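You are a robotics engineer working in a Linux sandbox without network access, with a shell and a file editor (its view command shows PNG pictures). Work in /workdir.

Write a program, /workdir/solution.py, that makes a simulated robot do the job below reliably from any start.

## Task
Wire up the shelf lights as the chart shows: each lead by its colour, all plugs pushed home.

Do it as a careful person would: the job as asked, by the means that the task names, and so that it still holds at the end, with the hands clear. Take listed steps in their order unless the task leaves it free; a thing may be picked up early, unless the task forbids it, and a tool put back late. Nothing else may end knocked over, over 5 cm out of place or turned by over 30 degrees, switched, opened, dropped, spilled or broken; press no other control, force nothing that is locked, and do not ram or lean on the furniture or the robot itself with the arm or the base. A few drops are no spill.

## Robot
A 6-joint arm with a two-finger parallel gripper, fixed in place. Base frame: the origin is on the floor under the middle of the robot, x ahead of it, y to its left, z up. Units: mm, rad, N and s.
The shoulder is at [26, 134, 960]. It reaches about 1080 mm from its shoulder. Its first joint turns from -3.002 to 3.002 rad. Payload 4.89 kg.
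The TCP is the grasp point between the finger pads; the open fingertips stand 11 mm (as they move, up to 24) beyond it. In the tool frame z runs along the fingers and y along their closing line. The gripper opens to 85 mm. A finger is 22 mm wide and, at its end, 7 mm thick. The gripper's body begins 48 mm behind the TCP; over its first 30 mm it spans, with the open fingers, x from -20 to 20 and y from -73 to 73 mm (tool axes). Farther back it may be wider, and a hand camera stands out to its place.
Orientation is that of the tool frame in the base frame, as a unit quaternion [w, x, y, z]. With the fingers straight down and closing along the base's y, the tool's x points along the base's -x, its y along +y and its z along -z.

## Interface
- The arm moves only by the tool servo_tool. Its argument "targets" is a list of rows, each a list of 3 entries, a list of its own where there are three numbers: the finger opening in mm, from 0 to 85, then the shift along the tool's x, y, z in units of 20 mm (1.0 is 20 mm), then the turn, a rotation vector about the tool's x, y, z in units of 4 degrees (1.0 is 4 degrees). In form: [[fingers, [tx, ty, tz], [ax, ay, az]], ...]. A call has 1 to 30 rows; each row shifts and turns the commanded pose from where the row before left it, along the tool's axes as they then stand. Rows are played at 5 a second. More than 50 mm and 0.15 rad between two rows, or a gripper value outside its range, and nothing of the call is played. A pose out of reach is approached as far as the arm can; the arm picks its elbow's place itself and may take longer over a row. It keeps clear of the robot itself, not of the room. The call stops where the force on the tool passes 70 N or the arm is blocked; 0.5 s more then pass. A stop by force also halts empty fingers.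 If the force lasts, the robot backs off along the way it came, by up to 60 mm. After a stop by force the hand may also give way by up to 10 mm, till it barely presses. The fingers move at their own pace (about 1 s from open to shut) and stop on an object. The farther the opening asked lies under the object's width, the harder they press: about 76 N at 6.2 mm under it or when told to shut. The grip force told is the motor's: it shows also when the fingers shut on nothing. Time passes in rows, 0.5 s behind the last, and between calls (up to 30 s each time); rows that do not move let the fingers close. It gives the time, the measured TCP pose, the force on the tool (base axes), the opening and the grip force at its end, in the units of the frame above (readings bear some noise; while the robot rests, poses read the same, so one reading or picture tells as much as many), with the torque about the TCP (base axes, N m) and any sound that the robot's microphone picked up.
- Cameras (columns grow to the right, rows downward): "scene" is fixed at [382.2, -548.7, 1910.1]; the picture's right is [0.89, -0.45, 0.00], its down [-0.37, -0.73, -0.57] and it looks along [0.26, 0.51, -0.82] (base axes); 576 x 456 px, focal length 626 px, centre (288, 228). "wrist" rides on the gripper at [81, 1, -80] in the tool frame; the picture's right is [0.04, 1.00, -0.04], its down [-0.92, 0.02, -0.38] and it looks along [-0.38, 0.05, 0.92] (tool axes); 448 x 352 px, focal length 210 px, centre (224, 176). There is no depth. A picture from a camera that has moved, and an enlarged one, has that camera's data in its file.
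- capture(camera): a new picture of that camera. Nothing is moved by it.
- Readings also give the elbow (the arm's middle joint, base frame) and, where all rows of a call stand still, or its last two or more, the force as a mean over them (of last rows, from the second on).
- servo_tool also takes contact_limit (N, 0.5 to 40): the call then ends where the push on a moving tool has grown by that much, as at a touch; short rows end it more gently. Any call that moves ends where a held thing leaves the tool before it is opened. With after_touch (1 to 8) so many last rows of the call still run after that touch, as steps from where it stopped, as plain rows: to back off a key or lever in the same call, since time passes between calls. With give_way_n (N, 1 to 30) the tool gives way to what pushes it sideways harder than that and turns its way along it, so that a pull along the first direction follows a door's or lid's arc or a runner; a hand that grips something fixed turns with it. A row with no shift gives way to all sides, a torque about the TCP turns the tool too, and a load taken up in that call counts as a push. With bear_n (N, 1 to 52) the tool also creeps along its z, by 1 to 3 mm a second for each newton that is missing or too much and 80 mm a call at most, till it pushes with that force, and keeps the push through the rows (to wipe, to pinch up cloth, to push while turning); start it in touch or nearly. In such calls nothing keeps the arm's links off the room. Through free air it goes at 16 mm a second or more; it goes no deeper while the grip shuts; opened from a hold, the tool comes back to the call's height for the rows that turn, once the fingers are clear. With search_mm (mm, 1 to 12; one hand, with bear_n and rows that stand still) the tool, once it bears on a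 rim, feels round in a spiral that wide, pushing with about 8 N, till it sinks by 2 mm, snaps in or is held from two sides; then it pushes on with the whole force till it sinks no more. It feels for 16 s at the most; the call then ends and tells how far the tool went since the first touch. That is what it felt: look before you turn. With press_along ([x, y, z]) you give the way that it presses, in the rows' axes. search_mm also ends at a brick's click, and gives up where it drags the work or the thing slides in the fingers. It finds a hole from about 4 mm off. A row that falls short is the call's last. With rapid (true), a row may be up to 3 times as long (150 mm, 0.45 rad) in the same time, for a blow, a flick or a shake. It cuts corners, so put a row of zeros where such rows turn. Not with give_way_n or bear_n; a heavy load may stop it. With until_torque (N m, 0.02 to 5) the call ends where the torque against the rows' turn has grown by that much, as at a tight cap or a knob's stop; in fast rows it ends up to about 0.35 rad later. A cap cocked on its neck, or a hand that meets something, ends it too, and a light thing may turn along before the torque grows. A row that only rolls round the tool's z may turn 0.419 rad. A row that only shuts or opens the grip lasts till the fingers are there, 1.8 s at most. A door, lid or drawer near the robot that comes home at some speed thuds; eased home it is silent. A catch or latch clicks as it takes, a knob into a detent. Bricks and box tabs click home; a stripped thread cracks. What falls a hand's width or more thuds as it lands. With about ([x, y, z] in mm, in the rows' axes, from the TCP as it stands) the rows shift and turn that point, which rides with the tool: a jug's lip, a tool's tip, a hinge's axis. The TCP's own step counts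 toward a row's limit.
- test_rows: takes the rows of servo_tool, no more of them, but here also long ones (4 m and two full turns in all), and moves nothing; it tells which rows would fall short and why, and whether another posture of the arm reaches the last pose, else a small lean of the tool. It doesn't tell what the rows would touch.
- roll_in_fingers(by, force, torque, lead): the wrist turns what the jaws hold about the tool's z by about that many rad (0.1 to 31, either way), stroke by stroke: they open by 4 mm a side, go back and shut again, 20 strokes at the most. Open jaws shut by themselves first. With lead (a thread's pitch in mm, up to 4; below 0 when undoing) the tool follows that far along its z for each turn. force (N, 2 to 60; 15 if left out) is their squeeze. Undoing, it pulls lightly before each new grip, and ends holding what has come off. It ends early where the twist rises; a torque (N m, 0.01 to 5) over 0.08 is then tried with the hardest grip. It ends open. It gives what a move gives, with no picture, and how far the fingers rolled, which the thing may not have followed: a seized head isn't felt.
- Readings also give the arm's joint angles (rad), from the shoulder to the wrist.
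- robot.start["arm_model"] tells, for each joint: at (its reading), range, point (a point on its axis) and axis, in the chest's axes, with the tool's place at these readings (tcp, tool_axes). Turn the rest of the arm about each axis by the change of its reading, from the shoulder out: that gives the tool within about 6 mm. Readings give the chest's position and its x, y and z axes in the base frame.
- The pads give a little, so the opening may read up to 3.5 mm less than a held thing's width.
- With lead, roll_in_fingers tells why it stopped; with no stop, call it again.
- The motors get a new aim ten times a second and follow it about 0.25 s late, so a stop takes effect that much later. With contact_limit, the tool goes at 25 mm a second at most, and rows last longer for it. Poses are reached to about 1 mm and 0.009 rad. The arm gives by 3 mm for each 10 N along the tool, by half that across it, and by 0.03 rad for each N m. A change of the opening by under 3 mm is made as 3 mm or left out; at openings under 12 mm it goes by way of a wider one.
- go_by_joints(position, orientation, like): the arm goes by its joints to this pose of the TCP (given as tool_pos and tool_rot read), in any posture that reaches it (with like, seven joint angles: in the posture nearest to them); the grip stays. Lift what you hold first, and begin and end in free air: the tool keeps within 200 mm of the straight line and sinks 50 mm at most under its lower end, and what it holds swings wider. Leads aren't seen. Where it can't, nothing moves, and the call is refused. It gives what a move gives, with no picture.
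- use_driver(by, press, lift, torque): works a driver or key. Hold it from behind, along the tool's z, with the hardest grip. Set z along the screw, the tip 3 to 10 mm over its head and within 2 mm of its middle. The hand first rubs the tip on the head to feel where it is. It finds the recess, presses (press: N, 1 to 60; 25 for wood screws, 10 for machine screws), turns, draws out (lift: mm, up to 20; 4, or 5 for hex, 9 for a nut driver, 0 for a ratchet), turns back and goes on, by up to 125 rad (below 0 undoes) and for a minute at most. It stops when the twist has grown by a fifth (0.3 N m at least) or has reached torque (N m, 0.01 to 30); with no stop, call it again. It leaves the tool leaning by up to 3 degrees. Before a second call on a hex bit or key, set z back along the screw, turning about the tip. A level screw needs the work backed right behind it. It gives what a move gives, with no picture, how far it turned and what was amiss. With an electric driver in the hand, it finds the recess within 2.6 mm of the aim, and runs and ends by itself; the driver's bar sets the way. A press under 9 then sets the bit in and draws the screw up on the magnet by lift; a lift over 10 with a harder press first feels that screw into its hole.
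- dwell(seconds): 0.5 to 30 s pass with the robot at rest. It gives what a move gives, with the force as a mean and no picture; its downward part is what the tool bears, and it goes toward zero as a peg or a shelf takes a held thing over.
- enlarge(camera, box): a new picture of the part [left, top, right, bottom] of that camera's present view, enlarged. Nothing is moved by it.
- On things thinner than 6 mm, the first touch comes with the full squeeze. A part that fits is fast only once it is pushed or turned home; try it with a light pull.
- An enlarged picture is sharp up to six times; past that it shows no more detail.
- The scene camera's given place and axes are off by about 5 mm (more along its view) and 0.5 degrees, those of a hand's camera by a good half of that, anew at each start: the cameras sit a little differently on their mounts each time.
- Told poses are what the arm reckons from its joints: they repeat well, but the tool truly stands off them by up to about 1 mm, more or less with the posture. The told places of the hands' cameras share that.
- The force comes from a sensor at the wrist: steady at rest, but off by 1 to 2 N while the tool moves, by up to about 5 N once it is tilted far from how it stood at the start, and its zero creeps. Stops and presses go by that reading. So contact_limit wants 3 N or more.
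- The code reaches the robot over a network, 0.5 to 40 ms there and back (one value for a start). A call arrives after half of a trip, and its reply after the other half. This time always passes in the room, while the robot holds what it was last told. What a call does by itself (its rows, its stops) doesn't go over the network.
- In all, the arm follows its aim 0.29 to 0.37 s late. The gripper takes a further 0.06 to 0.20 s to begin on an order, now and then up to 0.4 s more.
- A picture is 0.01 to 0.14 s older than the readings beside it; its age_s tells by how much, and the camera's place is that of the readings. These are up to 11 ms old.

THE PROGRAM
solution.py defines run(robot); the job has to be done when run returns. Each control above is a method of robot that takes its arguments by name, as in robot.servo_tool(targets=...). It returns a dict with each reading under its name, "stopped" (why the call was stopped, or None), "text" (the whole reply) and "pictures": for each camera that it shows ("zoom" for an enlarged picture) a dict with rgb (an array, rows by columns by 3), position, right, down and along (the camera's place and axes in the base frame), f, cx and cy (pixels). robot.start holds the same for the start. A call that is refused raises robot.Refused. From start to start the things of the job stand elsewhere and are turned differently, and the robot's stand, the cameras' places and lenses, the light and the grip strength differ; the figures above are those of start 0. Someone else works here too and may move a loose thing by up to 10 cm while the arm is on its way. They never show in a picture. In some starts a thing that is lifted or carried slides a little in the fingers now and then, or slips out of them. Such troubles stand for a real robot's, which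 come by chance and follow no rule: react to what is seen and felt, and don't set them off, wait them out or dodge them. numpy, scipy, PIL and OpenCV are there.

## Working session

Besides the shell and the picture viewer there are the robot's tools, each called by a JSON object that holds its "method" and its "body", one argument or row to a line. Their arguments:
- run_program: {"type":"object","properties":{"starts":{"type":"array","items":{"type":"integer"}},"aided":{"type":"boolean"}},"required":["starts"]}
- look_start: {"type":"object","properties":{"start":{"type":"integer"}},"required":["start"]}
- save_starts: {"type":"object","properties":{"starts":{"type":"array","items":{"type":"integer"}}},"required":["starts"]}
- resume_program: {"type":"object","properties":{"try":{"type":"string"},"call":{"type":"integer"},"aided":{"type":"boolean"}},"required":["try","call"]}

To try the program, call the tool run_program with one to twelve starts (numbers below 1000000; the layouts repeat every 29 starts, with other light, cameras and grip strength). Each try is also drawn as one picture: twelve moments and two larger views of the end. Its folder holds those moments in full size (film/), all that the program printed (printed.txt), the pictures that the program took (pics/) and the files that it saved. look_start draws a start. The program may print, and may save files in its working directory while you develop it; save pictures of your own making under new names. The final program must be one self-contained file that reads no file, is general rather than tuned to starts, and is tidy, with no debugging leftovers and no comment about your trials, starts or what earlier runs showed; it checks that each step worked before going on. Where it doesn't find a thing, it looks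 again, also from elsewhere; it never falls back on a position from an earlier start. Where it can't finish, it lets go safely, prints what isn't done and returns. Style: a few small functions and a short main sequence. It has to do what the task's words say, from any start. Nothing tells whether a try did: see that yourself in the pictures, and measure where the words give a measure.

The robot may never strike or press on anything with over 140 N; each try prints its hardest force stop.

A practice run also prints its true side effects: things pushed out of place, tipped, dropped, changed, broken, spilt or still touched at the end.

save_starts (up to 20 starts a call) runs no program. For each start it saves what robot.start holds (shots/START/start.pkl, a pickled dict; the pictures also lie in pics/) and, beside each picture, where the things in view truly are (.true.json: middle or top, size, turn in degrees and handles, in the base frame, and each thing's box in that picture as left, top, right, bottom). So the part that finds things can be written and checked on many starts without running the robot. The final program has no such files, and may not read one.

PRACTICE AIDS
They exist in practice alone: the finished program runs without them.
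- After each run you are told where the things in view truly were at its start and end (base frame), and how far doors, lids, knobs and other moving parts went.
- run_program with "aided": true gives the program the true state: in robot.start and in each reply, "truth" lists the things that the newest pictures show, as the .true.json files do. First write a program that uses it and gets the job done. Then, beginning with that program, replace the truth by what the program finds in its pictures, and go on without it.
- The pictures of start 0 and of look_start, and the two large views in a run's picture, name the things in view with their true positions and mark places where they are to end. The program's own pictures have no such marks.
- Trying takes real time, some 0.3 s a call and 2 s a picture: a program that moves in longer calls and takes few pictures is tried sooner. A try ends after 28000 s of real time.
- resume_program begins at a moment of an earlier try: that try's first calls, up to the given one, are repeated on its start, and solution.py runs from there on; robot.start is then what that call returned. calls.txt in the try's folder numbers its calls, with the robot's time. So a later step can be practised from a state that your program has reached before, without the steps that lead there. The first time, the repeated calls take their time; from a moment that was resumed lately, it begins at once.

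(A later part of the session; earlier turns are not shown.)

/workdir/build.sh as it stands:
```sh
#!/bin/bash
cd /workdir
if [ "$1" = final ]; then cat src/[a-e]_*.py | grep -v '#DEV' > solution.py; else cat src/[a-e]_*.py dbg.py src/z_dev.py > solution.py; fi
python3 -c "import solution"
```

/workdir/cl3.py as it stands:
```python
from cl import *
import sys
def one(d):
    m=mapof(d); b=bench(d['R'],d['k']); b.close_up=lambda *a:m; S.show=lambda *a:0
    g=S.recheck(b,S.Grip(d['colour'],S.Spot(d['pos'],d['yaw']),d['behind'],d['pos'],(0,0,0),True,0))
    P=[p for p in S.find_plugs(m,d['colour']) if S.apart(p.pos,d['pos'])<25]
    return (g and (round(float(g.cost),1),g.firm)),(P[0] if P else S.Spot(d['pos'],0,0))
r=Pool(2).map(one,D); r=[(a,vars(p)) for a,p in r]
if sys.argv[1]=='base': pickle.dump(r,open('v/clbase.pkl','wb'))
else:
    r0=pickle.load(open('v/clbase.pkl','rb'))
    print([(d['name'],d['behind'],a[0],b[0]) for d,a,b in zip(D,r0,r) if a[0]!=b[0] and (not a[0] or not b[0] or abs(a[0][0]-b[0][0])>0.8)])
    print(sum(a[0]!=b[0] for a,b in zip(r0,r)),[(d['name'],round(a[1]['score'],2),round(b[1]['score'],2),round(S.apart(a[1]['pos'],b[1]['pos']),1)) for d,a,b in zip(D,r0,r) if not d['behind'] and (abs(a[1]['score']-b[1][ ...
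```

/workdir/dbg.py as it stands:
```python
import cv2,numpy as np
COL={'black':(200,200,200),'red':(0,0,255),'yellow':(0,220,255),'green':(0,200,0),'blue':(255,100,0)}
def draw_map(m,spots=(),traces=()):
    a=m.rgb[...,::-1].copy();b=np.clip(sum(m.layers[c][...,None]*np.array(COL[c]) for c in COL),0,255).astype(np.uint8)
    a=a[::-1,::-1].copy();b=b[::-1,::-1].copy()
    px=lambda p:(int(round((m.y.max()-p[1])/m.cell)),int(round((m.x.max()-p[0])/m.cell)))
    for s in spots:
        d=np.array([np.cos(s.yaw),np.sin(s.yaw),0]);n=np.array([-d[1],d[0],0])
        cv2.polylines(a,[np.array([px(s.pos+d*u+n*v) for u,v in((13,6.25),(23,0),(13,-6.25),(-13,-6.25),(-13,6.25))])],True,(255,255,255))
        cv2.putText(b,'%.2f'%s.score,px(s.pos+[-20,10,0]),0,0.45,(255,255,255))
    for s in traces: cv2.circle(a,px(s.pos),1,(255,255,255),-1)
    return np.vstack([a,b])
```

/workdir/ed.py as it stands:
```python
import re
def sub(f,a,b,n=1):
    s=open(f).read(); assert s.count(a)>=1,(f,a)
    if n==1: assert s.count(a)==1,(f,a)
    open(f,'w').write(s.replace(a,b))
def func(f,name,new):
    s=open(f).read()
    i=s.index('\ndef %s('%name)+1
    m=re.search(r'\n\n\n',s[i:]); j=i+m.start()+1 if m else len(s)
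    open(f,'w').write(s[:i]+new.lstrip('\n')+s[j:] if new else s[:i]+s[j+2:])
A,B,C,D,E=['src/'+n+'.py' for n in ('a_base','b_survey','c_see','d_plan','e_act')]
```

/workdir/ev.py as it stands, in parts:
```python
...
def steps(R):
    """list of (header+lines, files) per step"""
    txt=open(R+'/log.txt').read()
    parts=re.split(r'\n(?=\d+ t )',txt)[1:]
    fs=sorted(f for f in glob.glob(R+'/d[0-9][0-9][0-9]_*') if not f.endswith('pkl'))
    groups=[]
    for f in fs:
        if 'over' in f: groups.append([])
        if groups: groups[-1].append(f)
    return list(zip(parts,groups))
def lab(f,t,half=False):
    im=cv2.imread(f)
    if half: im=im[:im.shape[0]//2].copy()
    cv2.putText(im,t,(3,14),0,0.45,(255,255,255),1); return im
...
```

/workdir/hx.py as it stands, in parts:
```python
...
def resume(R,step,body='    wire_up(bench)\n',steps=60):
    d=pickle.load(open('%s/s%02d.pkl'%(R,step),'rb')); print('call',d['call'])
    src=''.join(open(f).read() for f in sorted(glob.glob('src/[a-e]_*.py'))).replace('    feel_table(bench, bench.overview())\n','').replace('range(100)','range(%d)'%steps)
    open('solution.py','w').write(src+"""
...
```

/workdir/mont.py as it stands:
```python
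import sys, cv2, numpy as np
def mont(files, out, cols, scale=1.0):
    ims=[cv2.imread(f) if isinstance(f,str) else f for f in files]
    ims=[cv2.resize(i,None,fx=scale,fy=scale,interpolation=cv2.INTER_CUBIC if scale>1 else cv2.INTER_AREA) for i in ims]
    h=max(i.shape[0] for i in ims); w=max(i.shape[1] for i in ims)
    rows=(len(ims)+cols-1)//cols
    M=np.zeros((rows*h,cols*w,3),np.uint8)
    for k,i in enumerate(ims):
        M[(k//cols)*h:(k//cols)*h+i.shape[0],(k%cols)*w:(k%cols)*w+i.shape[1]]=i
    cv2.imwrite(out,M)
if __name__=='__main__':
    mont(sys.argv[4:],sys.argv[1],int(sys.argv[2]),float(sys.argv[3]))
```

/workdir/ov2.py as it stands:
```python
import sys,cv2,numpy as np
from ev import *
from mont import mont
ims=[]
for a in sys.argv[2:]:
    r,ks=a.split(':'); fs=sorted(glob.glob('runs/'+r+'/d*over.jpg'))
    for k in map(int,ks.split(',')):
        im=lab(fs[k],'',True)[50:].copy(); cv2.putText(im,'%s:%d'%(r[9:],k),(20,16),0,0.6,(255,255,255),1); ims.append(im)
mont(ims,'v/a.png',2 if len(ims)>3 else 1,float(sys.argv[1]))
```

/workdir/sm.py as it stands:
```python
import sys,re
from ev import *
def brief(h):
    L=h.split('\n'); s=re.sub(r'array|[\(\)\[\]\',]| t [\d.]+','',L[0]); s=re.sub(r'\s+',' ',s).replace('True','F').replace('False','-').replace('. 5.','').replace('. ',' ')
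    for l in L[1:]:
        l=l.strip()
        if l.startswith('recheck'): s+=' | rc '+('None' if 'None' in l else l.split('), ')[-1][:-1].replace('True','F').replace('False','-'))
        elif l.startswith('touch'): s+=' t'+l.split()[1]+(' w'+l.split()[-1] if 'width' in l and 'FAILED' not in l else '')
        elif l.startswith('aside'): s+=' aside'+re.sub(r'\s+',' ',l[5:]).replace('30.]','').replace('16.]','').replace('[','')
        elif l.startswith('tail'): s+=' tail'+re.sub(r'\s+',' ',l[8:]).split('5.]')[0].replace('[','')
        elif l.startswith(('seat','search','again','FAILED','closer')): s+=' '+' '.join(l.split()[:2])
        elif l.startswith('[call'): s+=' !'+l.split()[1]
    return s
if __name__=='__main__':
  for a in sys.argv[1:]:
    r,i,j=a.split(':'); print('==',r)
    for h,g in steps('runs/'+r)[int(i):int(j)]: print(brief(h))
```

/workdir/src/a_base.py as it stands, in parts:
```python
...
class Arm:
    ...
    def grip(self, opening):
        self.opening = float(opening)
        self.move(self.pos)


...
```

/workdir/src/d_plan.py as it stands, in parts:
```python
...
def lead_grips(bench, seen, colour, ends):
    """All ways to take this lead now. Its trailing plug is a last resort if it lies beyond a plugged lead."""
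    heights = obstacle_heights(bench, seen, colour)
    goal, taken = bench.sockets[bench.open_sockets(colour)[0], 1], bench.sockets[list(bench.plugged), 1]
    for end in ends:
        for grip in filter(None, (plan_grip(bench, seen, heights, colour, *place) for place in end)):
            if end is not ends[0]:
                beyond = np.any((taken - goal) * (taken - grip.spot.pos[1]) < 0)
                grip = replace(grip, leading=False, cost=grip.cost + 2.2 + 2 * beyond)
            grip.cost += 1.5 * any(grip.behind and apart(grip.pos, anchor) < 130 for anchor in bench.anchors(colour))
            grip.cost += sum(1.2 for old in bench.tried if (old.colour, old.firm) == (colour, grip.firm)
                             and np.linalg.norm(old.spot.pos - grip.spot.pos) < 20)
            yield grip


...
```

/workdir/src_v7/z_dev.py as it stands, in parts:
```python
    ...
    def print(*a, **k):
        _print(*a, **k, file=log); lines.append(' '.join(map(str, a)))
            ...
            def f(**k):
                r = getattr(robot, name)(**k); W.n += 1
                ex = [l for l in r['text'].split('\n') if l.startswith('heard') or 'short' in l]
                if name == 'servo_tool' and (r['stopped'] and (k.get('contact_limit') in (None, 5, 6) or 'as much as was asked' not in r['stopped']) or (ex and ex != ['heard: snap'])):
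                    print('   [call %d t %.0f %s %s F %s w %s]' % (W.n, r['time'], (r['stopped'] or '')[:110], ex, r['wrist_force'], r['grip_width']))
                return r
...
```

```bash
cd /workdir && kill -- -$(cat /tmp/bash_jobs.1000/cd61740f843d/pid); sleep 1; cat src_v7/[a-e]_*.py dbg.py src/z_dev.py > solution.py; timeout 200 python3 cl.py | cut -c1-10; timeout 150 python3 cl3.py base; ./build.sh; timeout 150 python3 cl3.py new; python3 cl.py >/dev/null
```

```text
867 ['032_
[('032_18:9', 0, None, (0.0, True)), ('032_18:10', 54, (4.2, False), None), ('032_18:13', 0, None, (0.0, True)), ('032_26:3', 84, (4.0, False), None), ('035_2005:3', 138, (4.6, False), None), ('035_2910:1', 78, (4.0, False), None), ('035_2912:8', 0, None, (0.0, True)), ('042_2910:3', 54, (4.2, False), None), ('042_5804:18', 0, None, (0.0, True)), ('042_5804:20', 0, None, (0.0, True)), ('042_5804:21', 42, None, (1.0, False)), ('042_5804:22', 66, None, (1.0, False)), ('042_5804:23', 90, None, (1.0, False)), ('042_5804:24', 114, None, (1.0, False)), ('042_5804:25', 0, None, (0.0, True)), ('042_5815:7', 0, None, (0.2, True)), ('042_5815:9', 0, None, (0.0, True)), ('042_5815:11', 0, None, (0.0, True)), ('042_5815:12', 0, None, (0.0, True)), ('042_5815:13', 0, None, (0.0, True)), ('042_5815:18', 0, None, (0.7, True)), ('042_5815:20', 0, None, (0.2, True))]
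38 [('032_21:6', 0.99, 0.99, 0.7), ('042_5804:17', 0.91, 0.99, 0.6), ('042_5804:18', 0, 0.98, 0.8), ('042_5804:20', 0, 0.98, 1.0), ('042_5804:25', 0, 0.98, 0.8), ('042_5804:27', 0.79, 0.98, 0.1)]
```

View /workdir/v/a.png

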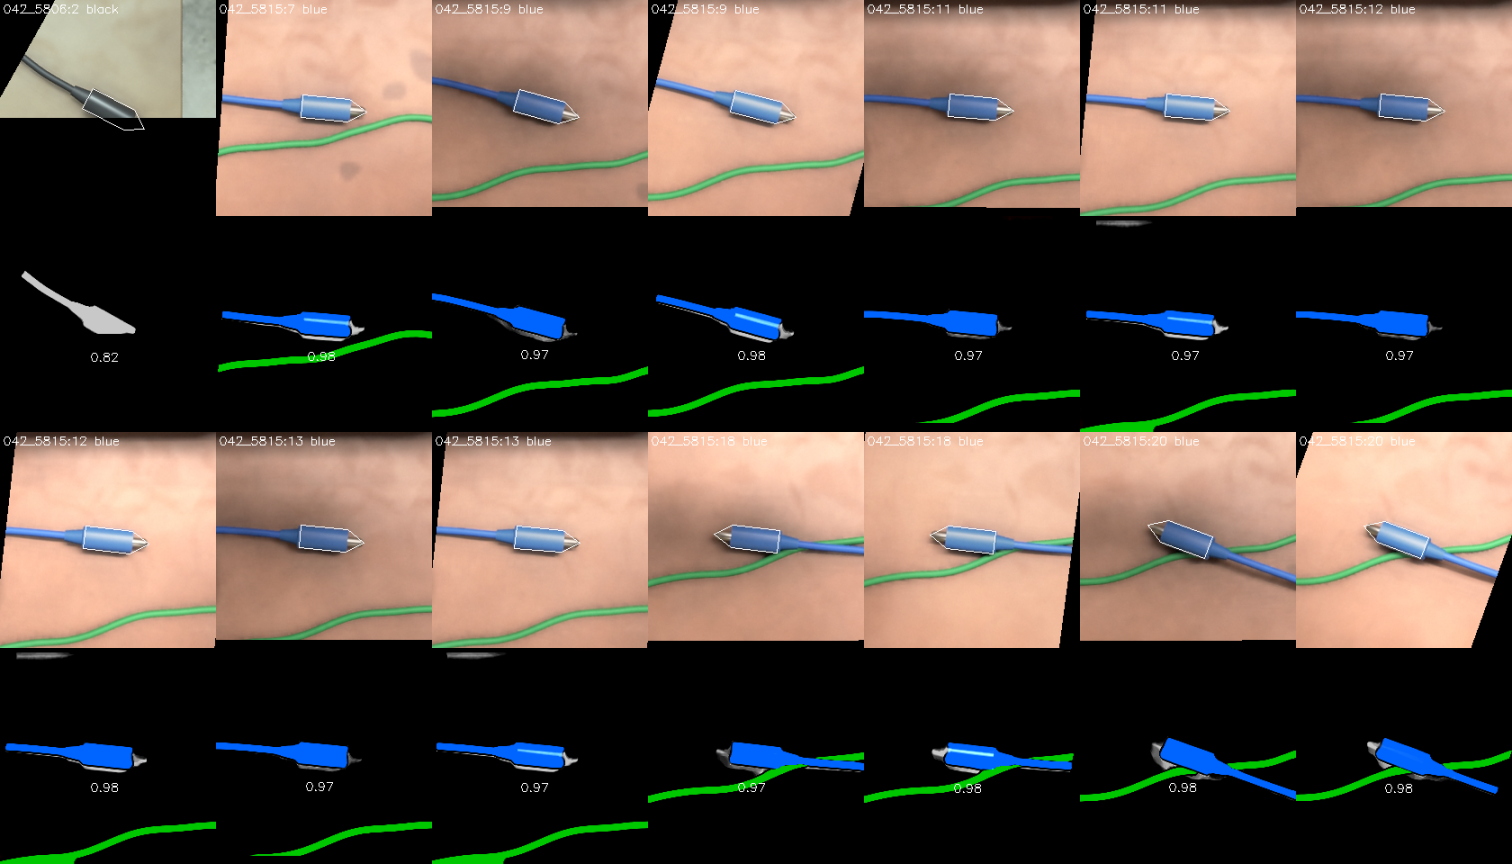

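```bash
cd /workdir && python3 -c "
import hx; hx.resume('runs/042_start2910',31,steps=16)"
```

```text
call 613
```

{"method": "resume_program", "body": {
  "try": "042_start2910",
  "call": 613
}}

```text
start 2910: the program ran to its end; ended at 2058 s after 421 calls; force stops 0; side effects: none; picture: runs/045_start2910/film.png
truly, at the start (base frame, mm): black lead middle [524.0, 32.0, 747.0]; black plug middle [513.0, 172.0, 750.0], turned 9.0 degrees; black plug middle [533.0, -109.0, 750.0], turned 9.0 degrees; red lead middle [564.0, 16.0, 747.0]; red plug middle [594.0, 142.0, 750.0], turned -31.0 degrees; red plug middle [631.0, -77.0, 750.0], turned -120.0 degrees; yellow lead middle [503.0, 505.0, 748.0]; yellow plug middle [480.0, 677.0, 750.0], turned -155.0 degrees; yellow plug middle [552.0, 336.0, 750.0], turned 5.0 degrees; green lead middle [534.0, 258.0, 747.0]; green plug middle [512.0, 456.0, 750.0], turned 10.0 degrees; green plug middle [490.0, 81.0, 750.0], turned -88.0 degrees; blue lead middle [482.0, 505.0, 747.0]; blue plug middle [463.0, 725.0, 750.0], turned 10.0 degrees; blue plug middle [506.0, 286.0, 750.0], turned 170.0 degrees
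truly, at the end (base frame, mm): black lead middle [522.0, 619.0, 773.0]; black plug middle [591.0, 669.0, 779.0], turned -42.0 degrees; black plug middle [601.0, 581.0, 780.0], turned -77.0 degrees; red lead middle [598.0, 457.0, 790.0]; red plug middle [607.0, 537.0, 779.0], turned -75.0 degrees; red plug middle [617.0, 446.0, 779.0], turned -84.0 degrees; yellow lead middle [552.0, 290.0, 762.0]; yellow plug middle [623.0, 399.0, 778.0], turned -67.0 degrees; yellow plug middle [648.0, 202.0, 779.0], turned 148.0 degrees; green lead middle [560.0, 222.0, 763.0]; green plug middle [629.0, 357.0, 780.0], turned -155.0 degrees; green plug middle [657.0, 103.0, 781.0], turned 22.0 degrees; blue lead middle [643.0, 169.0, 774.0]; blue plug middle [671.0, 4.0, 779.0], turned -94.0 degrees; blue plug middle [634.0, 314.0, 779.0], turned -82.0 degrees
{0, 1, 2, 3, 4, 5, 6, 7, 8, 9} {0, 1, 2, 3, 4, 5, 6, 7, 8, 9} failed steps 1 aside 7
```

```bash
cd /workdir && sed -i "s/txt=open(R+'\/log.txt').read()/txt='\\\\n'+open(R+'\/log.txt').read()/" ev.py; python3 sm.py 045_start2910:0:20 | cut -c1-170; python3 ov2.py 0.7 045_start2910:1,2,3,4,5,-1
```

```text
== 045_start2910
0 yellow -75 491 5.37 0 - -3.0 | rc 0.99, - t0.1 w12.3 aside -75. 400.  5.37 !23 FAILED aside !26 closer [-203.
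1 blue -174 22 2.99 267 - 1.0 | rc 1.0, - t0.1 w0.4 aside -75. 100.  3.65 hangs !62 closer [-104.
2 blue -115 74 2.47 58 - 1.0 | rc 0.99, - t0.0 w0.0 aside -75. -20.  1.44 !94 closer [-202.
3 blue -145 -11 3.01 280 - 1.0 | rc 0.94, - t0.0 w0.0 aside -75. -30.  2.89 hangs closer [-203.
4 blue -197 -13 3.29 208 - 1.0 | rc 0.97, - t0.3 w0.8 aside -105. 180.  4.02 hangs !157
5 blue -155 2 4.3 0 F 0.0 | rc 0.99, F t0.0 w12.7 seat 6
6 green -137 82 3.97 0 F 0.0 | rc 0.99, F t0.1 w12.3 tail -153. 411.  !237 seat 8
7 green -140 420 1.42 0 F 0.0 | rc 0.99, F t-0.0 w12.3 seat 5
8 yellow -107 466 5.33 60 - 1.0 | rc 1.0, - t0.1 w2.1 aside -185. 550.  5.42
9 yellow -147 503 5.44 0 F 0.0 | rc 0.99, F t0.3 w12.3 tail -153. 411.  seat 7
10 yellow -148 440 1.1 0 F 0.0 | rc 0.87, F t-0.1 w12.7 seat 4 seat 0 seat 1 seat 2 seat 3 seat 4 seat 5 seat 6 seat 7 seat 8 seat 9
```

View /workdir/v/a.png

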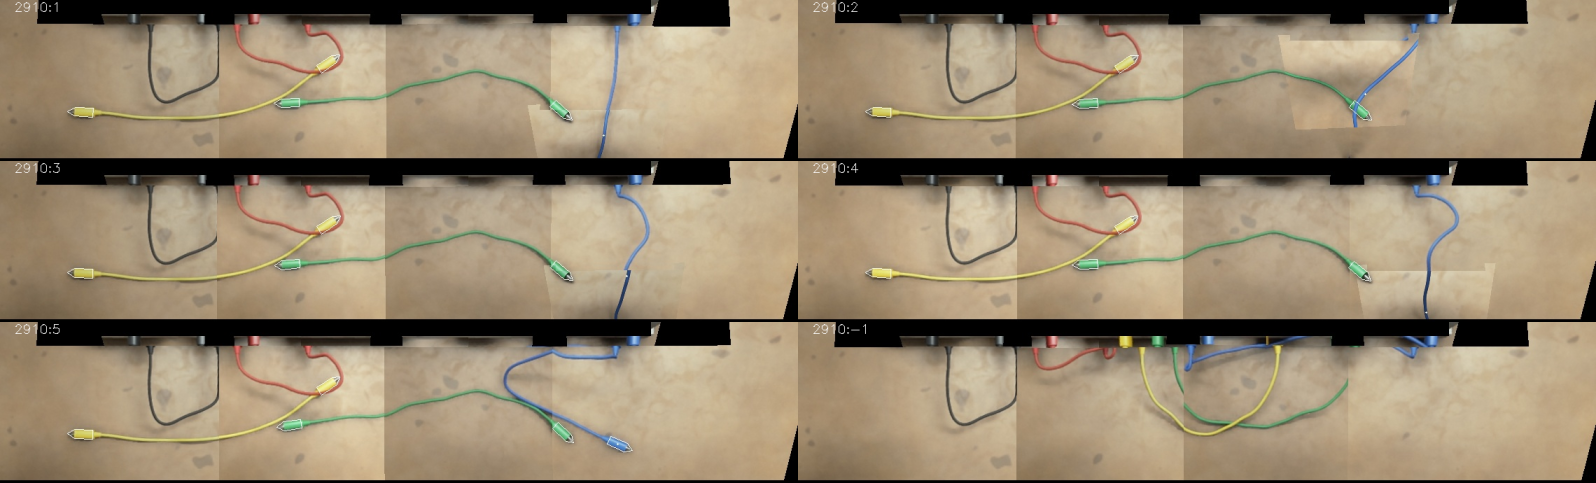

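```bash
cd /workdir && python3 - <<'E'
from ed import *
sub(D,"            grip.cost += 1.5 * any(","            grip.cost += 0.005 * (grip.behind - end[0][1])\n            grip.cost += 1.5 * any(")
E
./build.sh && rm -rf src_v8 && cp -r src src_v8
```

```text
(no output)
```

{"method": "run_program", "body": {
  "starts": [2910,5800,5804,8701,8703,8705,8708,8709,8713,8714,8716,8718]
}}

```text
start 2910: the program ran to its end; ended at 1567 s after 823 calls; force stops 0; side effects: none; picture: runs/046_start2910/film.png
truly, at the start (base frame, mm): black lead middle [524.0, 32.0, 747.0]; black plug middle [513.0, 172.0, 750.0], turned 9.0 degrees; black plug middle [533.0, -109.0, 750.0], turned 9.0 degrees; red lead middle [564.0, 16.0, 747.0]; red plug middle [594.0, 142.0, 750.0], turned -31.0 degrees; red plug middle [631.0, -77.0, 750.0], turned -120.0 degrees; yellow lead middle [503.0, 505.0, 748.0]; yellow plug middle [480.0, 677.0, 750.0], turned -155.0 degrees; yellow plug middle [552.0, 336.0, 750.0], turned 5.0 degrees; green lead middle [534.0, 258.0, 747.0]; green plug middle [512.0, 456.0, 750.0], turned 10.0 degrees; green plug middle [490.0, 81.0, 750.0], turned -88.0 degrees; blue lead middle [482.0, 505.0, 747.0]; blue plug middle [463.0, 725.0, 750.0], turned 10.0 degrees; blue plug middle [506.0, 286.0, 750.0], turned 170.0 degrees
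truly, at the end (base frame, mm): black lead middle [521.0, 624.0, 770.0]; black plug middle [590.0, 669.0, 779.0], turned -59.0 degrees; black plug middle [601.0, 581.0, 780.0], turned -81.0 degrees; red lead middle [547.0, 482.0, 794.0]; red plug middle [606.0, 537.0, 779.0], turned 57.0 degrees; red plug middle [618.0, 447.0, 780.0], turned -81.0 degrees; yellow lead middle [552.0, 289.0, 765.0]; yellow plug middle [624.0, 399.0, 779.0], turned -84.0 degrees; yellow plug middle [648.0, 202.0, 779.0], turned -108.0 degrees; green lead middle [561.0, 221.0, 762.0]; green plug middle [629.0, 357.0, 779.0], turned -109.0 degrees; green plug middle [660.0, 103.0, 779.0], turned 124.0 degrees; blue lead middle [571.0, 150.0, 761.0]; blue plug middle [634.0, 314.0, 779.0], turned -108.0 degrees; blue plug middle [672.0, 4.0, 779.0], turned -81.0 degrees
All ten plugs are home. failed steps 2 aside 12

start 5800: the program ran to its end; ended at 1351 s after 681 calls; force stops 0; side effects: none; picture: runs/046_start5800/film.png
truly, at the start (base frame, mm): black lead middle [646.0, -40.0, 747.0]; black plug middle [664.0, 99.0, 750.0], turned 167.0 degrees; black plug middle [614.0, -177.0, 750.0], turned -13.0 degrees; red lead middle [733.0, -2.0, 749.0]; red plug middle [794.0, 122.0, 751.0], turned -110.0 degrees; red plug middle [734.0, -134.0, 750.0], turned -163.0 degrees; yellow lead middle [783.0, 396.0, 747.0]; yellow plug middle [772.0, 568.0, 750.0], turned -158.0 degrees; yellow plug middle [760.0, 218.0, 750.0], turned 170.0 degrees; green lead middle [707.0, 178.0, 747.0]; green plug middle [711.0, 366.0, 750.0], turned 165.0 degrees; green plug middle [783.0, 0.0, 750.0], turned 28.0 degrees; blue lead middle [694.0, 491.0, 747.0];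 blue plug middle [659.0, 707.0, 750.0], turned 7.0 degrees; blue plug middle [677.0, 290.0, 751.0], turned 135.0 degrees
truly, at the end (base frame, mm): black lead middle [799.0, 507.0, 764.0]; black plug middle [833.0, 573.0, 779.0], turned 85.0 degrees; black plug middle [825.0, 485.0, 779.0], turned -93.0 degrees; red lead middle [744.0, 398.0, 770.0]; red plug middle [823.0, 441.0, 779.0], turned -51.0 degrees; red plug middle [816.0, 349.0, 779.0], turned -94.0 degrees; yellow lead middle [721.0, 207.0, 765.0]; yellow plug middle [813.0, 301.0, 779.0], turned -96.0 degrees; yellow plug middle [798.0, 104.0, 779.0], turned 139.0 degrees; green lead middle [719.0, 142.0, 760.0]; green plug middle [810.0, 259.0, 779.0], turned -38.0 degrees; green plug middle [791.0, 4.0, 779.0], turned 113.0 degrees; blue lead middle [716.0, 64.0, 761.0]; blue plug middle [807.0, 217.0, 779.0], turned -93.0 degrees; blue plug middle [784.0, -95.0, 779.0], turned 177.0 degrees; wiring chart middle [1062.0, 144.0, 878.0], turned -85.0 degrees
All ten plugs are home. failed steps 0 aside 10

start 5804: the program ran to its end; ended at 1239 s after 646 calls; force stops 0; side effects: none; picture: runs/046_start5804/film.png
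truly, at the start (base frame, mm): black lead middle [522.0, 43.0, 747.0]; black plug middle [512.0, 177.0, 750.0], turned 4.0 degrees; black plug middle [482.0, -87.0, 750.0], turned 147.0 degrees; red lead middle [625.0, 205.0, 747.0]; red plug middle [645.0, 342.0, 750.0], turned 2.0 degrees; red plug middle [587.0, 72.0, 750.0], turned 174.0 degrees; yellow lead middle [627.0, 616.0, 748.0]; yellow plug middle [587.0, 793.0, 750.0], turned 20.0 degrees; yellow plug middle [650.0, 437.0, 750.0], turned 179.0 degrees; green lead middle [563.0, 334.0, 746.0]; green plug middle [554.0, 519.0, 750.0], turned -23.0 degrees; green plug middle [560.0, 151.0, 750.0], turned 154.0 degrees; blue lead middle [630.0, 468.0, 746.0]; blue plug middle [665.0, 685.0, 750.0], turned 171.0 degrees; blue plug middle [619.0, 248.0, 750.0], turned 2.0 degrees
truly, at the end (base frame, mm): black lead middle [593.0, 696.0, 768.0]; black plug middle [668.0, 736.0, 779.0], turned 87.0 degrees; black plug middle [666.0, 648.0, 779.0], turned -101.0 degrees; red lead middle [587.0, 562.0, 770.0]; red plug middle [665.0, 603.0, 779.0], turned -49.0 degrees; red plug middle [662.0, 514.0, 779.0], turned -92.0 degrees; yellow lead middle [573.0, 367.0, 766.0]; yellow plug middle [661.0, 465.0, 779.0], turned -91.0 degrees; yellow plug middle [655.0, 266.0, 779.0], turned -92.0 degrees; green lead middle [572.0, 300.0, 761.0]; green plug middle [659.0, 421.0, 780.0], turned -118.0 degrees; green plug middle [652.0, 166.0, 779.0], turned -89.0 degrees; blue lead middle [570.0, 226.0, 761.0]; blue plug middle [658.0, 378.0, 779.0], turned 37.0 degrees; blue plug middle [649.0, 66.0, 779.0], turned 125.0 degrees; wiring chart middle [896.0, 419.0, 886.0], turned -92.0 degrees
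All ten plugs are home. failed steps 0 aside 8

start 8701: the program ran to its end; ended at 1017 s after 547 calls; force stops 0; side effects: none; picture: runs/046_start8701/film.png
truly, at the start (base frame, mm): black lead middle [672.0, -83.0, 737.0]; black plug middle [657.0, 58.0, 740.0], turned 74.0 degrees; black plug middle [693.0, -221.0, 740.0], turned 23.0 degrees; red lead middle [743.0, -7.0, 741.0]; red plug middle [799.0, 115.0, 741.0], turned -139.0 degrees; red plug middle [779.0, -96.0, 741.0], turned -5.0 degrees; yellow lead middle [693.0, 429.0, 737.0]; yellow plug middle [722.0, 598.0, 740.0], turned -22.0 degrees; yellow plug middle [735.0, 258.0, 740.0], turned 18.0 degrees; green lead middle [763.0, 69.0, 737.0]; green plug middle [785.0, 269.0, 740.0], turned 2.0 degrees; green plug middle [741.0, -131.0, 740.0], turned 0.0 degrees; blue lead middle [746.0, 346.0, 737.0]; blue plug middle [775.0, 558.0, 740.0], turned -23.0 degrees; blue plug middle [706.0, 142.0, 740.0], turned -35.0 degrees
truly, at the end (base frame, mm): black lead middle [771.0, 495.0, 760.0]; black plug middle [851.0, 533.0, 769.0], turned 84.0 degrees; black plug middle [843.0, 445.0, 770.0], turned 27.0 degrees; red lead middle [760.0, 357.0, 759.0]; red plug middle [839.0, 401.0, 769.0], turned 72.0 degrees; red plug middle [830.0, 311.0, 769.0], turned -99.0 degrees; yellow lead middle [733.0, 170.0, 754.0]; yellow plug middle [826.0, 262.0, 770.0], turned -102.0 degrees; yellow plug middle [808.0, 65.0, 769.0], turned 18.0 degrees; green lead middle [728.0, 102.0, 752.0]; green plug middle [823.0, 220.0, 769.0], turned 153.0 degrees; green plug middle [800.0, -35.0, 769.0], turned -107.0 degrees; blue lead middle [724.0, 32.0, 750.0]; blue plug middle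 [819.0, 177.0, 769.0], turned -93.0 degrees; blue plug middle [790.0, -134.0, 769.0], turned 68.0 degrees; wiring chart middle [1059.0, 118.0, 865.0], turned -88.0 degrees
All ten plugs are home. failed steps 0 aside 5

start 8703: the program ran to its end; ended at 895 s after 495 calls; force stops 0; side effects: none; picture: runs/046_start8703/film.png
truly, at the start (base frame, mm): black lead middle [516.0, 50.0, 745.0]; black plug middle [494.0, 186.0, 748.0], turned 179.0 degrees; black plug middle [560.0, -74.0, 748.0], turned 2.0 degrees; red lead middle [603.0, 41.0, 745.0]; red plug middle [649.0, 166.0, 748.0], turned -31.0 degrees; red plug middle [651.0, -68.0, 748.0], turned -126.0 degrees; yellow lead middle [525.0, 496.0, 745.0]; yellow plug middle [530.0, 673.0, 748.0], turned 174.0 degrees; yellow plug middle [572.0, 328.0, 748.0], turned 43.0 degrees; green lead middle [600.0, 263.0, 745.0]; green plug middle [584.0, 447.0, 749.0], turned -129.0 degrees; green plug middle [539.0, 96.0, 748.0], turned -36.0 degrees; blue lead middle [453.0, 438.0, 744.0]; blue plug middle [480.0, 636.0, 748.0], turned 4.0 degrees; blue plug middle [539.0, 270.0, 748.0], turned -141.0 degrees
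truly, at the end (base frame, mm): black lead middle [538.0, 645.0, 767.0]; black plug middle [602.0, 709.0, 777.0], turned 98.0 degrees; black plug middle [614.0, 621.0, 778.0], turned -23.0 degrees; red lead middle [551.0, 519.0, 769.0]; red plug middle [620.0, 578.0, 777.0], turned -92.0 degrees; red plug middle [632.0, 487.0, 777.0], turned -83.0 degrees; yellow lead middle [567.0, 329.0, 761.0]; yellow plug middle [638.0, 439.0, 777.0], turned -82.0 degrees; yellow plug middle [662.0, 242.0, 777.0], turned 119.0 degrees; green lead middle [579.0, 262.0, 761.0]; green plug middle [643.0, 397.0, 778.0], turned 171.0 degrees; green plug middle [676.0, 143.0, 777.0], turned 109.0 degrees; blue lead middle [588.0, 188.0, 758.0]; blue plug middle [648.0, 355.0, 777.0], turned -88.0 degrees; blue plug middle [688.0, 44.0, 777.0], turned 132.0 degrees; wiring chart middle [906.0, 471.0, 867.0], turned -67.0 degrees
All ten plugs are home. failed steps 0 aside 2

start 8705: the program ran to its end; ended at 1090 s after 585 calls; force stops 0; side effects: none; picture: runs/046_start8705/film.png
truly, at the start (base frame, mm): black lead middle [560.0, -9.0, 741.0]; black plug middle [557.0, 131.0, 744.0], turned 168.0 degrees; black plug middle [559.0, -149.0, 744.0], turned 5.0 degrees; red lead middle [627.0, 129.0, 741.0]; red plug middle [680.0, 254.0, 744.0], turned -35.0 degrees; red plug middle [643.0, -1.0, 744.0], turned -157.0 degrees; yellow lead middle [612.0, 527.0, 740.0]; yellow plug middle [652.0, 676.0, 744.0], turned -60.0 degrees; yellow plug middle [665.0, 361.0, 744.0], turned -168.0 degrees; green lead middle [588.0, 246.0, 742.0]; green plug middle [618.0, 443.0, 744.0], turned -6.0 degrees; green plug middle [537.0, 55.0, 745.0], turned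 -100.0 degrees; blue lead middle [569.0, 470.0, 740.0]; blue plug middle [578.0, 690.0, 744.0], turned 2.0 degrees; blue plug middle [532.0, 256.0, 744.0], turned 169.0 degrees
truly, at the end (base frame, mm): black lead middle [632.0, 587.0, 764.0]; black plug middle [705.0, 638.0, 772.0], turned 119.0 degrees; black plug middle [708.0, 548.0, 772.0], turned -90.0 degrees; red lead middle [637.0, 453.0, 764.0]; red plug middle [710.0, 506.0, 772.0], turned 30.0 degrees; red plug middle [713.0, 411.0, 772.0], turned -84.0 degrees; yellow lead middle [634.0, 259.0, 758.0]; yellow plug middle [714.0, 365.0, 772.0], turned -97.0 degrees; yellow plug middle [721.0, 167.0, 772.0], turned -51.0 degrees; green lead middle [638.0, 196.0, 754.0]; green plug middle [716.0, 324.0, 772.0], turned -175.0 degrees; green plug middle [725.0, 67.0, 772.0], turned -162.0 degrees; blue lead middle [641.0, 124.0, 755.0]; blue plug middle [717.0, 283.0, 772.0], turned -91.0 degrees; wiring chart middle [979.0, 371.0, 860.0], turned -92.0 degrees
All ten plugs are home. failed steps 0 aside 5

start 8708: the program ran to its end; ended at 939 s after 497 calls; force stops 0; side effects: none; picture: runs/046_start8708/film.png
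truly, at the start (base frame, mm): black lead middle [527.0, 36.0, 750.0]; black plug middle [510.0, 169.0, 754.0], turned 177.0 degrees; black plug middle [585.0, -75.0, 753.0], turned 10.0 degrees; red lead middle [644.0, 206.0, 752.0]; red plug middle [558.0, 309.0, 754.0], turned 37.0 degrees; red plug middle [658.0, 77.0, 753.0], turned -15.0 degrees; yellow lead middle [535.0, 580.0, 750.0]; yellow plug middle [551.0, 759.0, 753.0], turned 163.0 degrees; yellow plug middle [543.0, 400.0, 753.0], turned 8.0 degrees; green lead middle [616.0, 275.0, 750.0]; green plug middle [622.0, 468.0, 753.0], turned -13.0 degrees; green plug middle [577.0, 98.0, 753.0], turned 134.0 degrees; blue lead middle [467.0, 542.0, 750.0]; blue plug middle [444.0, 763.0, 753.0], turned 11.0 degrees; blue plug middle [494.0, 323.0, 753.0], turned 179.0 degrees
truly, at the end (base frame, mm): black lead middle [517.0, 644.0, 772.0]; black plug middle [579.0, 713.0, 783.0], turned 95.0 degrees; black plug middle [594.0, 627.0, 783.0], turned 103.0 degrees; red lead middle [537.0, 519.0, 772.0]; red plug middle [602.0, 582.0, 783.0], turned -63.0 degrees; red plug middle [618.0, 494.0, 783.0], turned -81.0 degrees; yellow lead middle [559.0, 332.0, 768.0]; yellow plug middle [625.0, 445.0, 783.0], turned -80.0 degrees; yellow plug middle [660.0, 250.0, 783.0], turned 121.0 degrees; green lead middle [577.0, 252.0, 768.0]; green plug middle [633.0, 403.0, 783.0], turned -80.0 degrees; green plug middle [677.0, 151.0, 783.0], turned 93.0 degrees; blue lead middle [582.0, 192.0, 766.0]; blue plug middle [641.0, 359.0, 783.0], turned -74.0 degrees; blue plug middle [693.0, 54.0, 783.0], turned -18.0 degrees
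All ten plugs are home. failed steps 0 aside 3

start 8709: the program ran to its end; ended at 1146 s after 621 calls; force stops 0; side effects: none; picture: runs/046_start8709/film.png
truly, at the start (base frame, mm): black lead middle [687.0, 258.0, 735.0]; black plug middle [669.0, 396.0, 738.0], turned -177.0 degrees; black plug middle [722.0, 129.0, 738.0], turned 19.0 degrees; red lead middle [640.0, 209.0, 735.0]; red plug middle [637.0, 348.0, 738.0], turned -168.0 degrees; red plug middle [640.0, 69.0, 738.0], turned 15.0 degrees; yellow lead middle [597.0, 679.0, 734.0]; yellow plug middle [587.0, 860.0, 738.0], turned 78.0 degrees; yellow plug middle [627.0, 501.0, 738.0], turned 159.0 degrees; green lead middle [672.0, 455.0, 737.0]; green plug middle [642.0, 652.0, 738.0], turned -176.0 degrees; green plug middle [760.0, 293.0, 750.0], turned 69.0 degrees; blue lead middle [537.0, 586.0, 734.0]; blue plug middle [500.0, 799.0, 738.0], turned 28.0 degrees; blue plug middle [530.0, 369.0, 738.0], turned -170.0 degrees
truly, at the end (base frame, mm): black lead middle [580.0, 747.0, 758.0]; black plug middle [646.0, 808.0, 767.0], turned 97.0 degrees; black plug middle [657.0, 720.0, 767.0], turned -82.0 degrees; red lead middle [593.0, 624.0, 758.0]; red plug middle [662.0, 676.0, 767.0], turned -21.0 degrees; red plug middle [674.0, 586.0, 768.0], turned -64.0 degrees; yellow lead middle [609.0, 428.0, 752.0]; yellow plug middle [680.0, 538.0, 767.0], turned -87.0 degrees; yellow plug middle [706.0, 341.0, 767.0], turned -63.0 degrees; green lead middle [622.0, 357.0, 749.0]; green plug middle [686.0, 496.0, 767.0], turned -133.0 degrees; green plug middle [718.0, 242.0, 767.0], turned 137.0 degrees; blue lead middle [628.0, 291.0, 748.0]; blue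 plug middle [690.0, 453.0, 767.0], turned -63.0 degrees; blue plug middle [731.0, 143.0, 767.0], turned -144.0 degrees
All ten plugs are home. failed steps 2 aside 7

start 8713: the program ran to its end; ended at 942 s after 498 calls; force stops 0; side effects: none; picture: runs/046_start8713/film.png
truly, at the start (base frame, mm): black lead middle [552.0, 2.0, 736.0]; black plug middle [515.0, 135.0, 740.0], turned -164.0 degrees; black plug middle [544.0, -136.0, 740.0], turned -11.0 degrees; red lead middle [614.0, -25.0, 736.0]; red plug middle [610.0, 113.0, 740.0], turned -169.0 degrees; red plug middle [583.0, -162.0, 740.0], turned -13.0 degrees; yellow lead middle [546.0, 408.0, 736.0]; yellow plug middle [609.0, 563.0, 740.0], turned -45.0 degrees; yellow plug middle [594.0, 262.0, 740.0], turned 53.0 degrees; green lead middle [461.0, 293.0, 736.0]; green plug middle [469.0, 474.0, 740.0], turned -21.0 degrees; green plug middle [566.0, 135.0, 740.0], turned -133.0 degrees; blue lead middle [565.0, 483.0, 737.0]; blue plug middle [508.0, 693.0, 740.0], turned -155.0 degrees; blue plug middle [614.0, 269.0, 740.0], turned 18.0 degrees
truly, at the end (base frame, mm): black lead middle [549.0, 555.0, 760.0]; black plug middle [621.0, 609.0, 769.0], turned 82.0 degrees; black plug middle [626.0, 521.0, 769.0], turned -89.0 degrees; red lead middle [555.0, 427.0, 759.0]; red plug middle [628.0, 476.0, 768.0], turned 66.0 degrees; red plug middle [633.0, 386.0, 768.0], turned -90.0 degrees; yellow lead middle [560.0, 226.0, 753.0]; yellow plug middle [636.0, 337.0, 768.0], turned -26.0 degrees; yellow plug middle [648.0, 139.0, 769.0], turned 163.0 degrees; green lead middle [563.0, 165.0, 750.0]; green plug middle [638.0, 294.0, 768.0], turned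 48.0 degrees; green plug middle [653.0, 39.0, 769.0], turned -103.0 degrees; blue lead middle [566.0, 89.0, 750.0]; blue plug middle [641.0, 251.0, 768.0], turned -83.0 degrees; blue plug middle [658.0, -60.0, 768.0], turned -136.0 degrees; wiring chart middle [909.0, 286.0, 857.0], turned -96.0 degrees
All ten plugs are home. failed steps 0 aside 3

start 8714: the program ran to its end; ended at 1661 s after 890 calls; force stops 4, the hardest at 101 N; side effects: none; picture: runs/046_start8714/film.png
truly, at the start (base frame, mm): black lead middle [585.0, 24.0, 753.0]; black plug middle [510.0, 141.0, 756.0], turned -150.0 degrees; black plug middle [636.0, -106.0, 756.0], turned 26.0 degrees; red lead middle [641.0, 92.0, 753.0]; red plug middle [631.0, 232.0, 756.0], turned 172.0 degrees; red plug middle [670.0, -45.0, 756.0], turned 4.0 degrees; yellow lead middle [594.0, 490.0, 752.0]; yellow plug middle [556.0, 667.0, 756.0], turned -168.0 degrees; yellow plug middle [613.0, 314.0, 756.0], turned -14.0 degrees; green lead middle [562.0, 387.0, 752.0]; green plug middle [547.0, 584.0, 756.0], turned -163.0 degrees; green plug middle [574.0, 199.0, 756.0], turned 16.0 degrees; blue lead middle [530.0, 482.0, 753.0]; blue plug middle [476.0, 697.0, 756.0], turned 19.0 degrees; blue plug middle [590.0, 268.0, 756.0], turned -106.0 degrees
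truly, at the end (base frame, mm): black lead middle [520.0, 617.0, 777.0]; black plug middle [588.0, 675.0, 785.0], turned -14.0 degrees; black plug middle [602.0, 589.0, 785.0], turned -80.0 degrees; red lead middle [543.0, 475.0, 780.0]; red plug middle [609.0, 542.0, 785.0], turned 93.0 degrees; red plug middle [623.0, 456.0, 785.0], turned -95.0 degrees; yellow lead middle [568.0, 298.0, 790.0]; yellow plug middle [631.0, 407.0, 786.0], turned 100.0 degrees; yellow plug middle [663.0, 211.0, 785.0], turned -81.0 degrees; green lead middle [582.0, 227.0, 765.0]; green plug middle [638.0, 364.0, 785.0], turned -80.0 degrees; green plug middle [678.0, 112.0, 785.0], turned 110.0 degrees; blue lead middle [587.0, 155.0, 765.0]; blue plug middle [645.0, 320.0, 785.0], turned -38.0 degrees; blue plug middle [694.0, 14.0, 785.0], turned 151.0 degrees; wiring chart middle [900.0, 410.0, 880.0], turned -92.0 degrees
All ten plugs are home. failed steps 5 aside 12

start 8716: the program ran to its end; ended at 970 s after 528 calls; force stops 0; side effects: none; picture: runs/046_start8716/film.png
truly, at the start (base frame, mm): black lead middle [672.0, -213.0, 742.0]; black plug middle [713.0, -80.0, 745.0], turned -22.0 degrees; black plug middle [696.0, -342.0, 745.0], turned -147.0 degrees; red lead middle [715.0, -138.0, 742.0]; red plug middle [720.0, -2.0, 745.0], turned 18.0 degrees; red plug middle [702.0, -275.0, 745.0], turned 5.0 degrees; yellow lead middle [754.0, 297.0, 742.0]; yellow plug middle [817.0, 454.0, 745.0], turned -41.0 degrees; yellow plug middle [742.0, 121.0, 745.0], turned 168.0 degrees; green lead middle [677.0, 211.0, 742.0]; green plug middle [741.0, 402.0, 745.0], turned -17.0 degrees; green plug middle [641.0, 14.0, 745.0],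 turned 179.0 degrees; blue lead middle [675.0, 336.0, 741.0]; blue plug middle [708.0, 554.0, 745.0], turned -14.0 degrees; blue plug middle [611.0, 129.0, 745.0], turned 154.0 degrees
truly, at the end (base frame, mm): black lead middle [766.0, 438.0, 767.0]; black plug middle [850.0, 470.0, 775.0], turned -86.0 degrees; black plug middle [834.0, 384.0, 775.0], turned -92.0 degrees; red lead middle [742.0, 304.0, 764.0]; red plug middle [826.0, 339.0, 775.0], turned -82.0 degrees; red plug middle [809.0, 252.0, 775.0], turned -101.0 degrees; yellow lead middle [697.0, 122.0, 764.0]; yellow plug middle [800.0, 203.0, 775.0], turned -104.0 degrees; yellow plug middle [763.0, 8.0, 775.0], turned -92.0 degrees; green lead middle [685.0, 52.0, 764.0]; green plug middle [791.0, 160.0, 775.0], turned -171.0 degrees; green plug middle [745.0, -90.0, 775.0], turned 88.0 degrees; blue lead middle [674.0, -18.0, 755.0]; blue plug middle [784.0, 117.0, 775.0], turned -99.0 degrees; blue plug middle [726.0, -188.0, 775.0], turned -121.0 degrees; wiring chart middle [1057.0, 55.0, 872.0], turned -105.0 degrees
All ten plugs are home. failed steps 0 aside 4

start 8718: the program ran to its end; ended at 1294 s after 650 calls; force stops 0; side effects: none; picture: runs/046_start8718/film.png
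truly, at the start (base frame, mm): black lead middle [584.0, 123.0, 747.0]; black plug middle [530.0, 251.0, 751.0], turned -143.0 degrees; black plug middle [613.0, -11.0, 750.0], turned -7.0 degrees; red lead middle [664.0, 158.0, 747.0]; red plug middle [606.0, 275.0, 750.0], turned -126.0 degrees; red plug middle [668.0, 19.0, 750.0], turned 1.0 degrees; yellow lead middle [635.0, 633.0, 747.0]; yellow plug middle [674.0, 800.0, 750.0], turned -25.0 degrees; yellow plug middle [632.0, 466.0, 750.0], turned 179.0 degrees; green lead middle [594.0, 515.0, 748.0]; green plug middle [589.0, 715.0, 750.0], turned 176.0 degrees; green plug middle [606.0, 314.0, 750.0], turned 6.0 degrees; blue lead middle [583.0, 626.0, 749.0]; blue plug middle [536.0, 836.0, 751.0], turned -148.0 degrees; blue plug middle [591.0, 419.0, 751.0], turned -21.0 degrees
truly, at the end (base frame, mm): black lead middle [661.0, 675.0, 761.0]; black plug middle [702.0, 750.0, 779.0], turned 88.0 degrees; black plug middle [702.0, 662.0, 780.0], turned -70.0 degrees; red lead middle [627.0, 567.0, 769.0]; red plug middle [702.0, 618.0, 779.0], turned 84.0 degrees; red plug middle [701.0, 526.0, 779.0], turned -76.0 degrees; yellow lead middle [617.0, 378.0, 763.0]; yellow plug middle [701.0, 478.0, 779.0], turned -94.0 degrees; yellow plug middle [699.0, 280.0, 779.0], turned -97.0 degrees; green lead middle [615.0, 309.0, 762.0]; green plug middle [700.0, 436.0, 779.0], turned -90.0 degrees; green plug middle [698.0, 180.0, 779.0], turned -91.0 degrees; blue lead middle [626.0, 229.0, 759.0]; blue plug middle [699.0, 393.0, 779.0], turned 0.0 degrees; blue plug middle [697.0, 80.0, 779.0], turned 89.0 degrees; wiring chart middle [924.0, 291.0, 875.0], turned -88.0 degrees
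All ten plugs are home. failed steps 2 aside 8
```

```bash
cd /workdir && python3 sm.py 046_start8714:0:40 | cut -c1-150; grep -B1 -A1 "passed its" runs/046_start8714/log.txt | cut -c1-100,130-200; python3 ov2.py 0.7 046_start8705:-1
```

```text
== 046_start8714
0 black -177 157 2.07 0 F 0.0 | rc 0.89, F t-0.2 w12.8 tail -148. 489.  seat 0
1 black -158 468 4.7 0 F 0.0 | rc 0.86, F t0.1 w13.3 seat 1
2 red -41 226 1.34 0 F 0.3 | rc 0.94, F t-0.2 w13.3 tail -134. 345.  seat 2
3 red -109 314 4.71 0 F 0.2 | rc 0.9, F t0.0 w12.8 seat 3 again 3 closer [-31.
4 red -17 446 0.01 0 F 0.1 | rc 0.75, F t0.1 w13.6 !250 FAILED carry
5 None closer [-117.
6 None
7 red -14 449 0.06 0 F 1.3 | rc 0.76, F t0.1 w13.3 seat 3 again 3
8 red -19 396 5.76 0 F 0.9 | rc 0.94, F t3.8 w13.3 aside -133. 360.  5.28
9 red -140 359 4.86 0 F 0.0 | rc 0.96, F t0.0 w12.8 seat 3
10 green -111 212 4.9 0 - -3.0 | rc 0.98, - t-0.1 w12.8 aside -83. 190.  4.88
11 yellow -44 312 4.24 0 - -1.8 | rc 0.87, - t0.2 w13.3 aside -123. 340.  4.25
12 blue -76 268 4.85 0 F 0.0 | rc 0.99, F t0.1 w12.8 tail -155. 362.  seat 9
13 blue -129 390 1.63 0 F 0.7 | rc 0.87, F t4.0 w12.8 aside -163. 380.  1.61
14 blue -162 373 1.66 0 F 0.0 | rc 0.98, F t0.1 w12.8 seat 6
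15 green -82 191 4.93 0 F 0.0 | rc 0.98, F t-0.0 w12.8 tail -151. 413.  seat 8 closer [-94.
16 yellow -110 322 4.66 0 - -2.3 | rc 0.87, - t3.7 w13.3 aside -133. 350.  4.69
17 green -90 420 1.68 0 F 0.1 | rc 0.88, F t0.2 w13.6 !596 search snap seat 5
18 yellow -132 345 4.74 0 F 0.0 | rc 0.87, F t0.1 w13.9 tail -151. 413.  seat 7
19 yellow -106 484 1.09 0 F 0.7 | rc 0.9, F t3.0 w12.8 aside -153. 440.  1.58 !668 FAILED aside !671
20 yellow -135 436 1.12 48 - 1.2 | rc 1.0, - t0.1 w0.9 aside -153. 350.  1.36
21 yellow -200 470 1.77 0 F 0.0 | rc None FAILED take
22 yellow -190 429 1.89 42 - 1.2 | rc 1.0, - t0.3 w0.9 aside -113. 370.  2.47
23 yellow -143 417 1.48 72 - 1.4 | rc 1.0, - t0.1 w1.2 aside -163. 310.  1.45 closer [-202.
24 yellow -196 254 2.88 159 - 1.0 | rc 1.0, - t-0.1 w0.9 aside -73. 360.  3.67 hangs !775 FAILED aside !778 !788 !790 !792 !794
25 yellow -59 179 4.02 0 F 0.0 !796 | rc None FAILED take
26 yellow -78 249 0.74 0 F 0.0 | rc 0.87, F t0.0 w12.8 seat 4 seat 0 seat 1 seat 2 seat 3 seat 4 seat 5 seat 6 seat 7 again 7 seat 8 seat 9
   [call 778 t 1484 stopped in row 6: the force on the tool changed by as much as was asked; the como [] F [2.6, -3.1, 0.0] w 20.9]
   [call 788 t 1501 stopped in row 7: the force on the tool passed its limit at 90 N (the readings ac [] F [10.7, 8.9, -46.4] w 19.7]
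   [call 790 t 1503 stopped in row 3: the force on the tool passed its limit at 87 N (the readings ac [] F [12.5, 5.9, -46.3] w 19.7]
   [call 792 t 1505 stopped in row 4: the force on the tool passed its limit at 89 N (the readings ac [] F [14.3, -13.5, -44.2] w 20.9]
   [call 794 t 1507 stopped in row 3: the force on the tool passed its limit at 101 N (the readings   [] F [15.4, -22.2, -41.8] w 20.9]
25 t 1506.6 ('yellow', array([-59., 179.,   5.]), 4.02, 0, True, 0.0)
```

View /workdir/v/a.png

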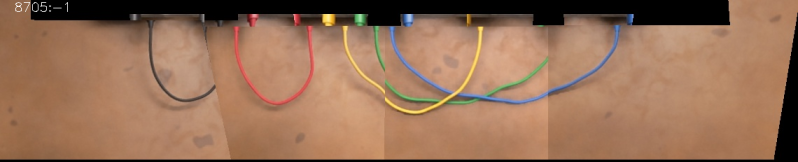

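```bash
cd /workdir && python3 - <<'E'
from ev import *
from mont import mont
st=steps('runs/046_start8714'); ims=[]
for k in (3,7):
    print('\n'.join(l[:130] for l in st[k][0].split('\n')[3:]))
for k in (3,4,7): ims+=[cv2.resize(lab(f,'%d %s'%(k,f[-10:-4]),f.endswith('jpg')),(280,240)) for f in st[k][1][1:]]
mont(ims,'v/a.png',6,0.9)
E
sed -n '776,797p' runs/046_start8714/calls.txt | tr '\n' ';'
```

```text
   push snap False 6.2 [-0.5  0.6 -0.3] 12.8
      press False 6.3 [-11.3   0.9   0.8] 12.8 0.45
      press False 6.3 [-20.   -0.3   1.9] 12.8 0.45
      press False 6.4 [-28.1  -1.6   3.2] 12.8 0.44
      press False 6.4 [-36.6  -2.2   4.2] 12.8 0.44
      press False 6.4 [-46.6  -1.7   5.8] 12.8 0.43
      press False 6.4 [-51.7  -3.7   5. ] 12.8 0.42
      press False 6.4 [-55.4  -0.8   5.2] 12.8 0.42
      press False 6.3 [-54.7  -1.6   2. ] 12.8 0.47
      press False 6.1 [-55.9  -0.8   0.7] 12.8 0.51
      press False 5.7 [-56.2  -0.5   1.5] 12.8 0.57
      press False 5.3 [-57.   -1.9  -1.4] 12.8 0.62
      press False 5.7 [-56.6  -0.    1.2] 12.8 0.57
      press False 5.9 [-58.6  -0.8  -0.8] 12.8 0.51
      press False 6.3 [-58.2  -1.4   2.3] 12.8 0.47
      press False 6.5 [-56.1   1.1   2. ] 12.8 0.41
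      press False 6.5 [-57.5  -0.4   1.6] 12.8 0.36
      press False 6.7 [-57.4  -1.6   1. ] 12.8 0.3
      press False 6.6 [-55.5   0.2   1.3] 12.8 0.36
      press False 6.3 [-55.7   1.6   0.9] 12.8 0.41
   seat 3 [-0.7 -1.3  0. ] 0.16 0.72
   again 3 0.0
   closer [-31. 445.   5.] 0.71 0
   push snap False -1.0 [-10.   -0.8   4.4] 12.8
      press False -1.0 [-14.6  -1.5   5. ] 12.8 0.12
      press False -0.9 [-16.1   0.    3.2] 12.8 0.12
      press False -0.9 [-20.7  -0.8   3.8] 12.8 0.11
      press False -0.8 [-24.9  -1.3   2.8] 12.8 0.11
      press False -0.8 [-26.9  -0.1   2.8] 12.8 0.11
      press False -0.8 [-31.1  -0.4   1.5] 12.8 0.11
      press False -0.8 [-33.4  -3.    1.9] 12.8 0.11
      press False -1.6 [-34.2  -0.5   1.9] 12.8 0.16
   seat 3 [-9.5  0.   0. ] -0.21 0.0
   again 3 0.0
776 1479.5 s servo_tool;777 1481.1 s servo_tool;778 1484.3 s servo_tool;779 1486.4 s servo_tool;780 1488.5 s servo_tool;781 1490.6 s servo_tool;782 1492.4 s servo_tool;783 1494.0 s servo_tool;784 1495.6 s servo_tool;785 1496.9 s servo_tool;786 1498.6 s servo_tool;787 1499.7 s servo_tool;788 1501.4 s servo_tool;789 1501.4 s enlarge;790 1503.1 s servo_tool;791 1503.1 s enlarge;792 1505.0 s servo_tool;793 1505.0 s enlarge;794 1506.6 s servo_tool;795 1506.6 s enlarge;796 1511.2 s servo_tool;797 1513.8 s servo_tool;
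```

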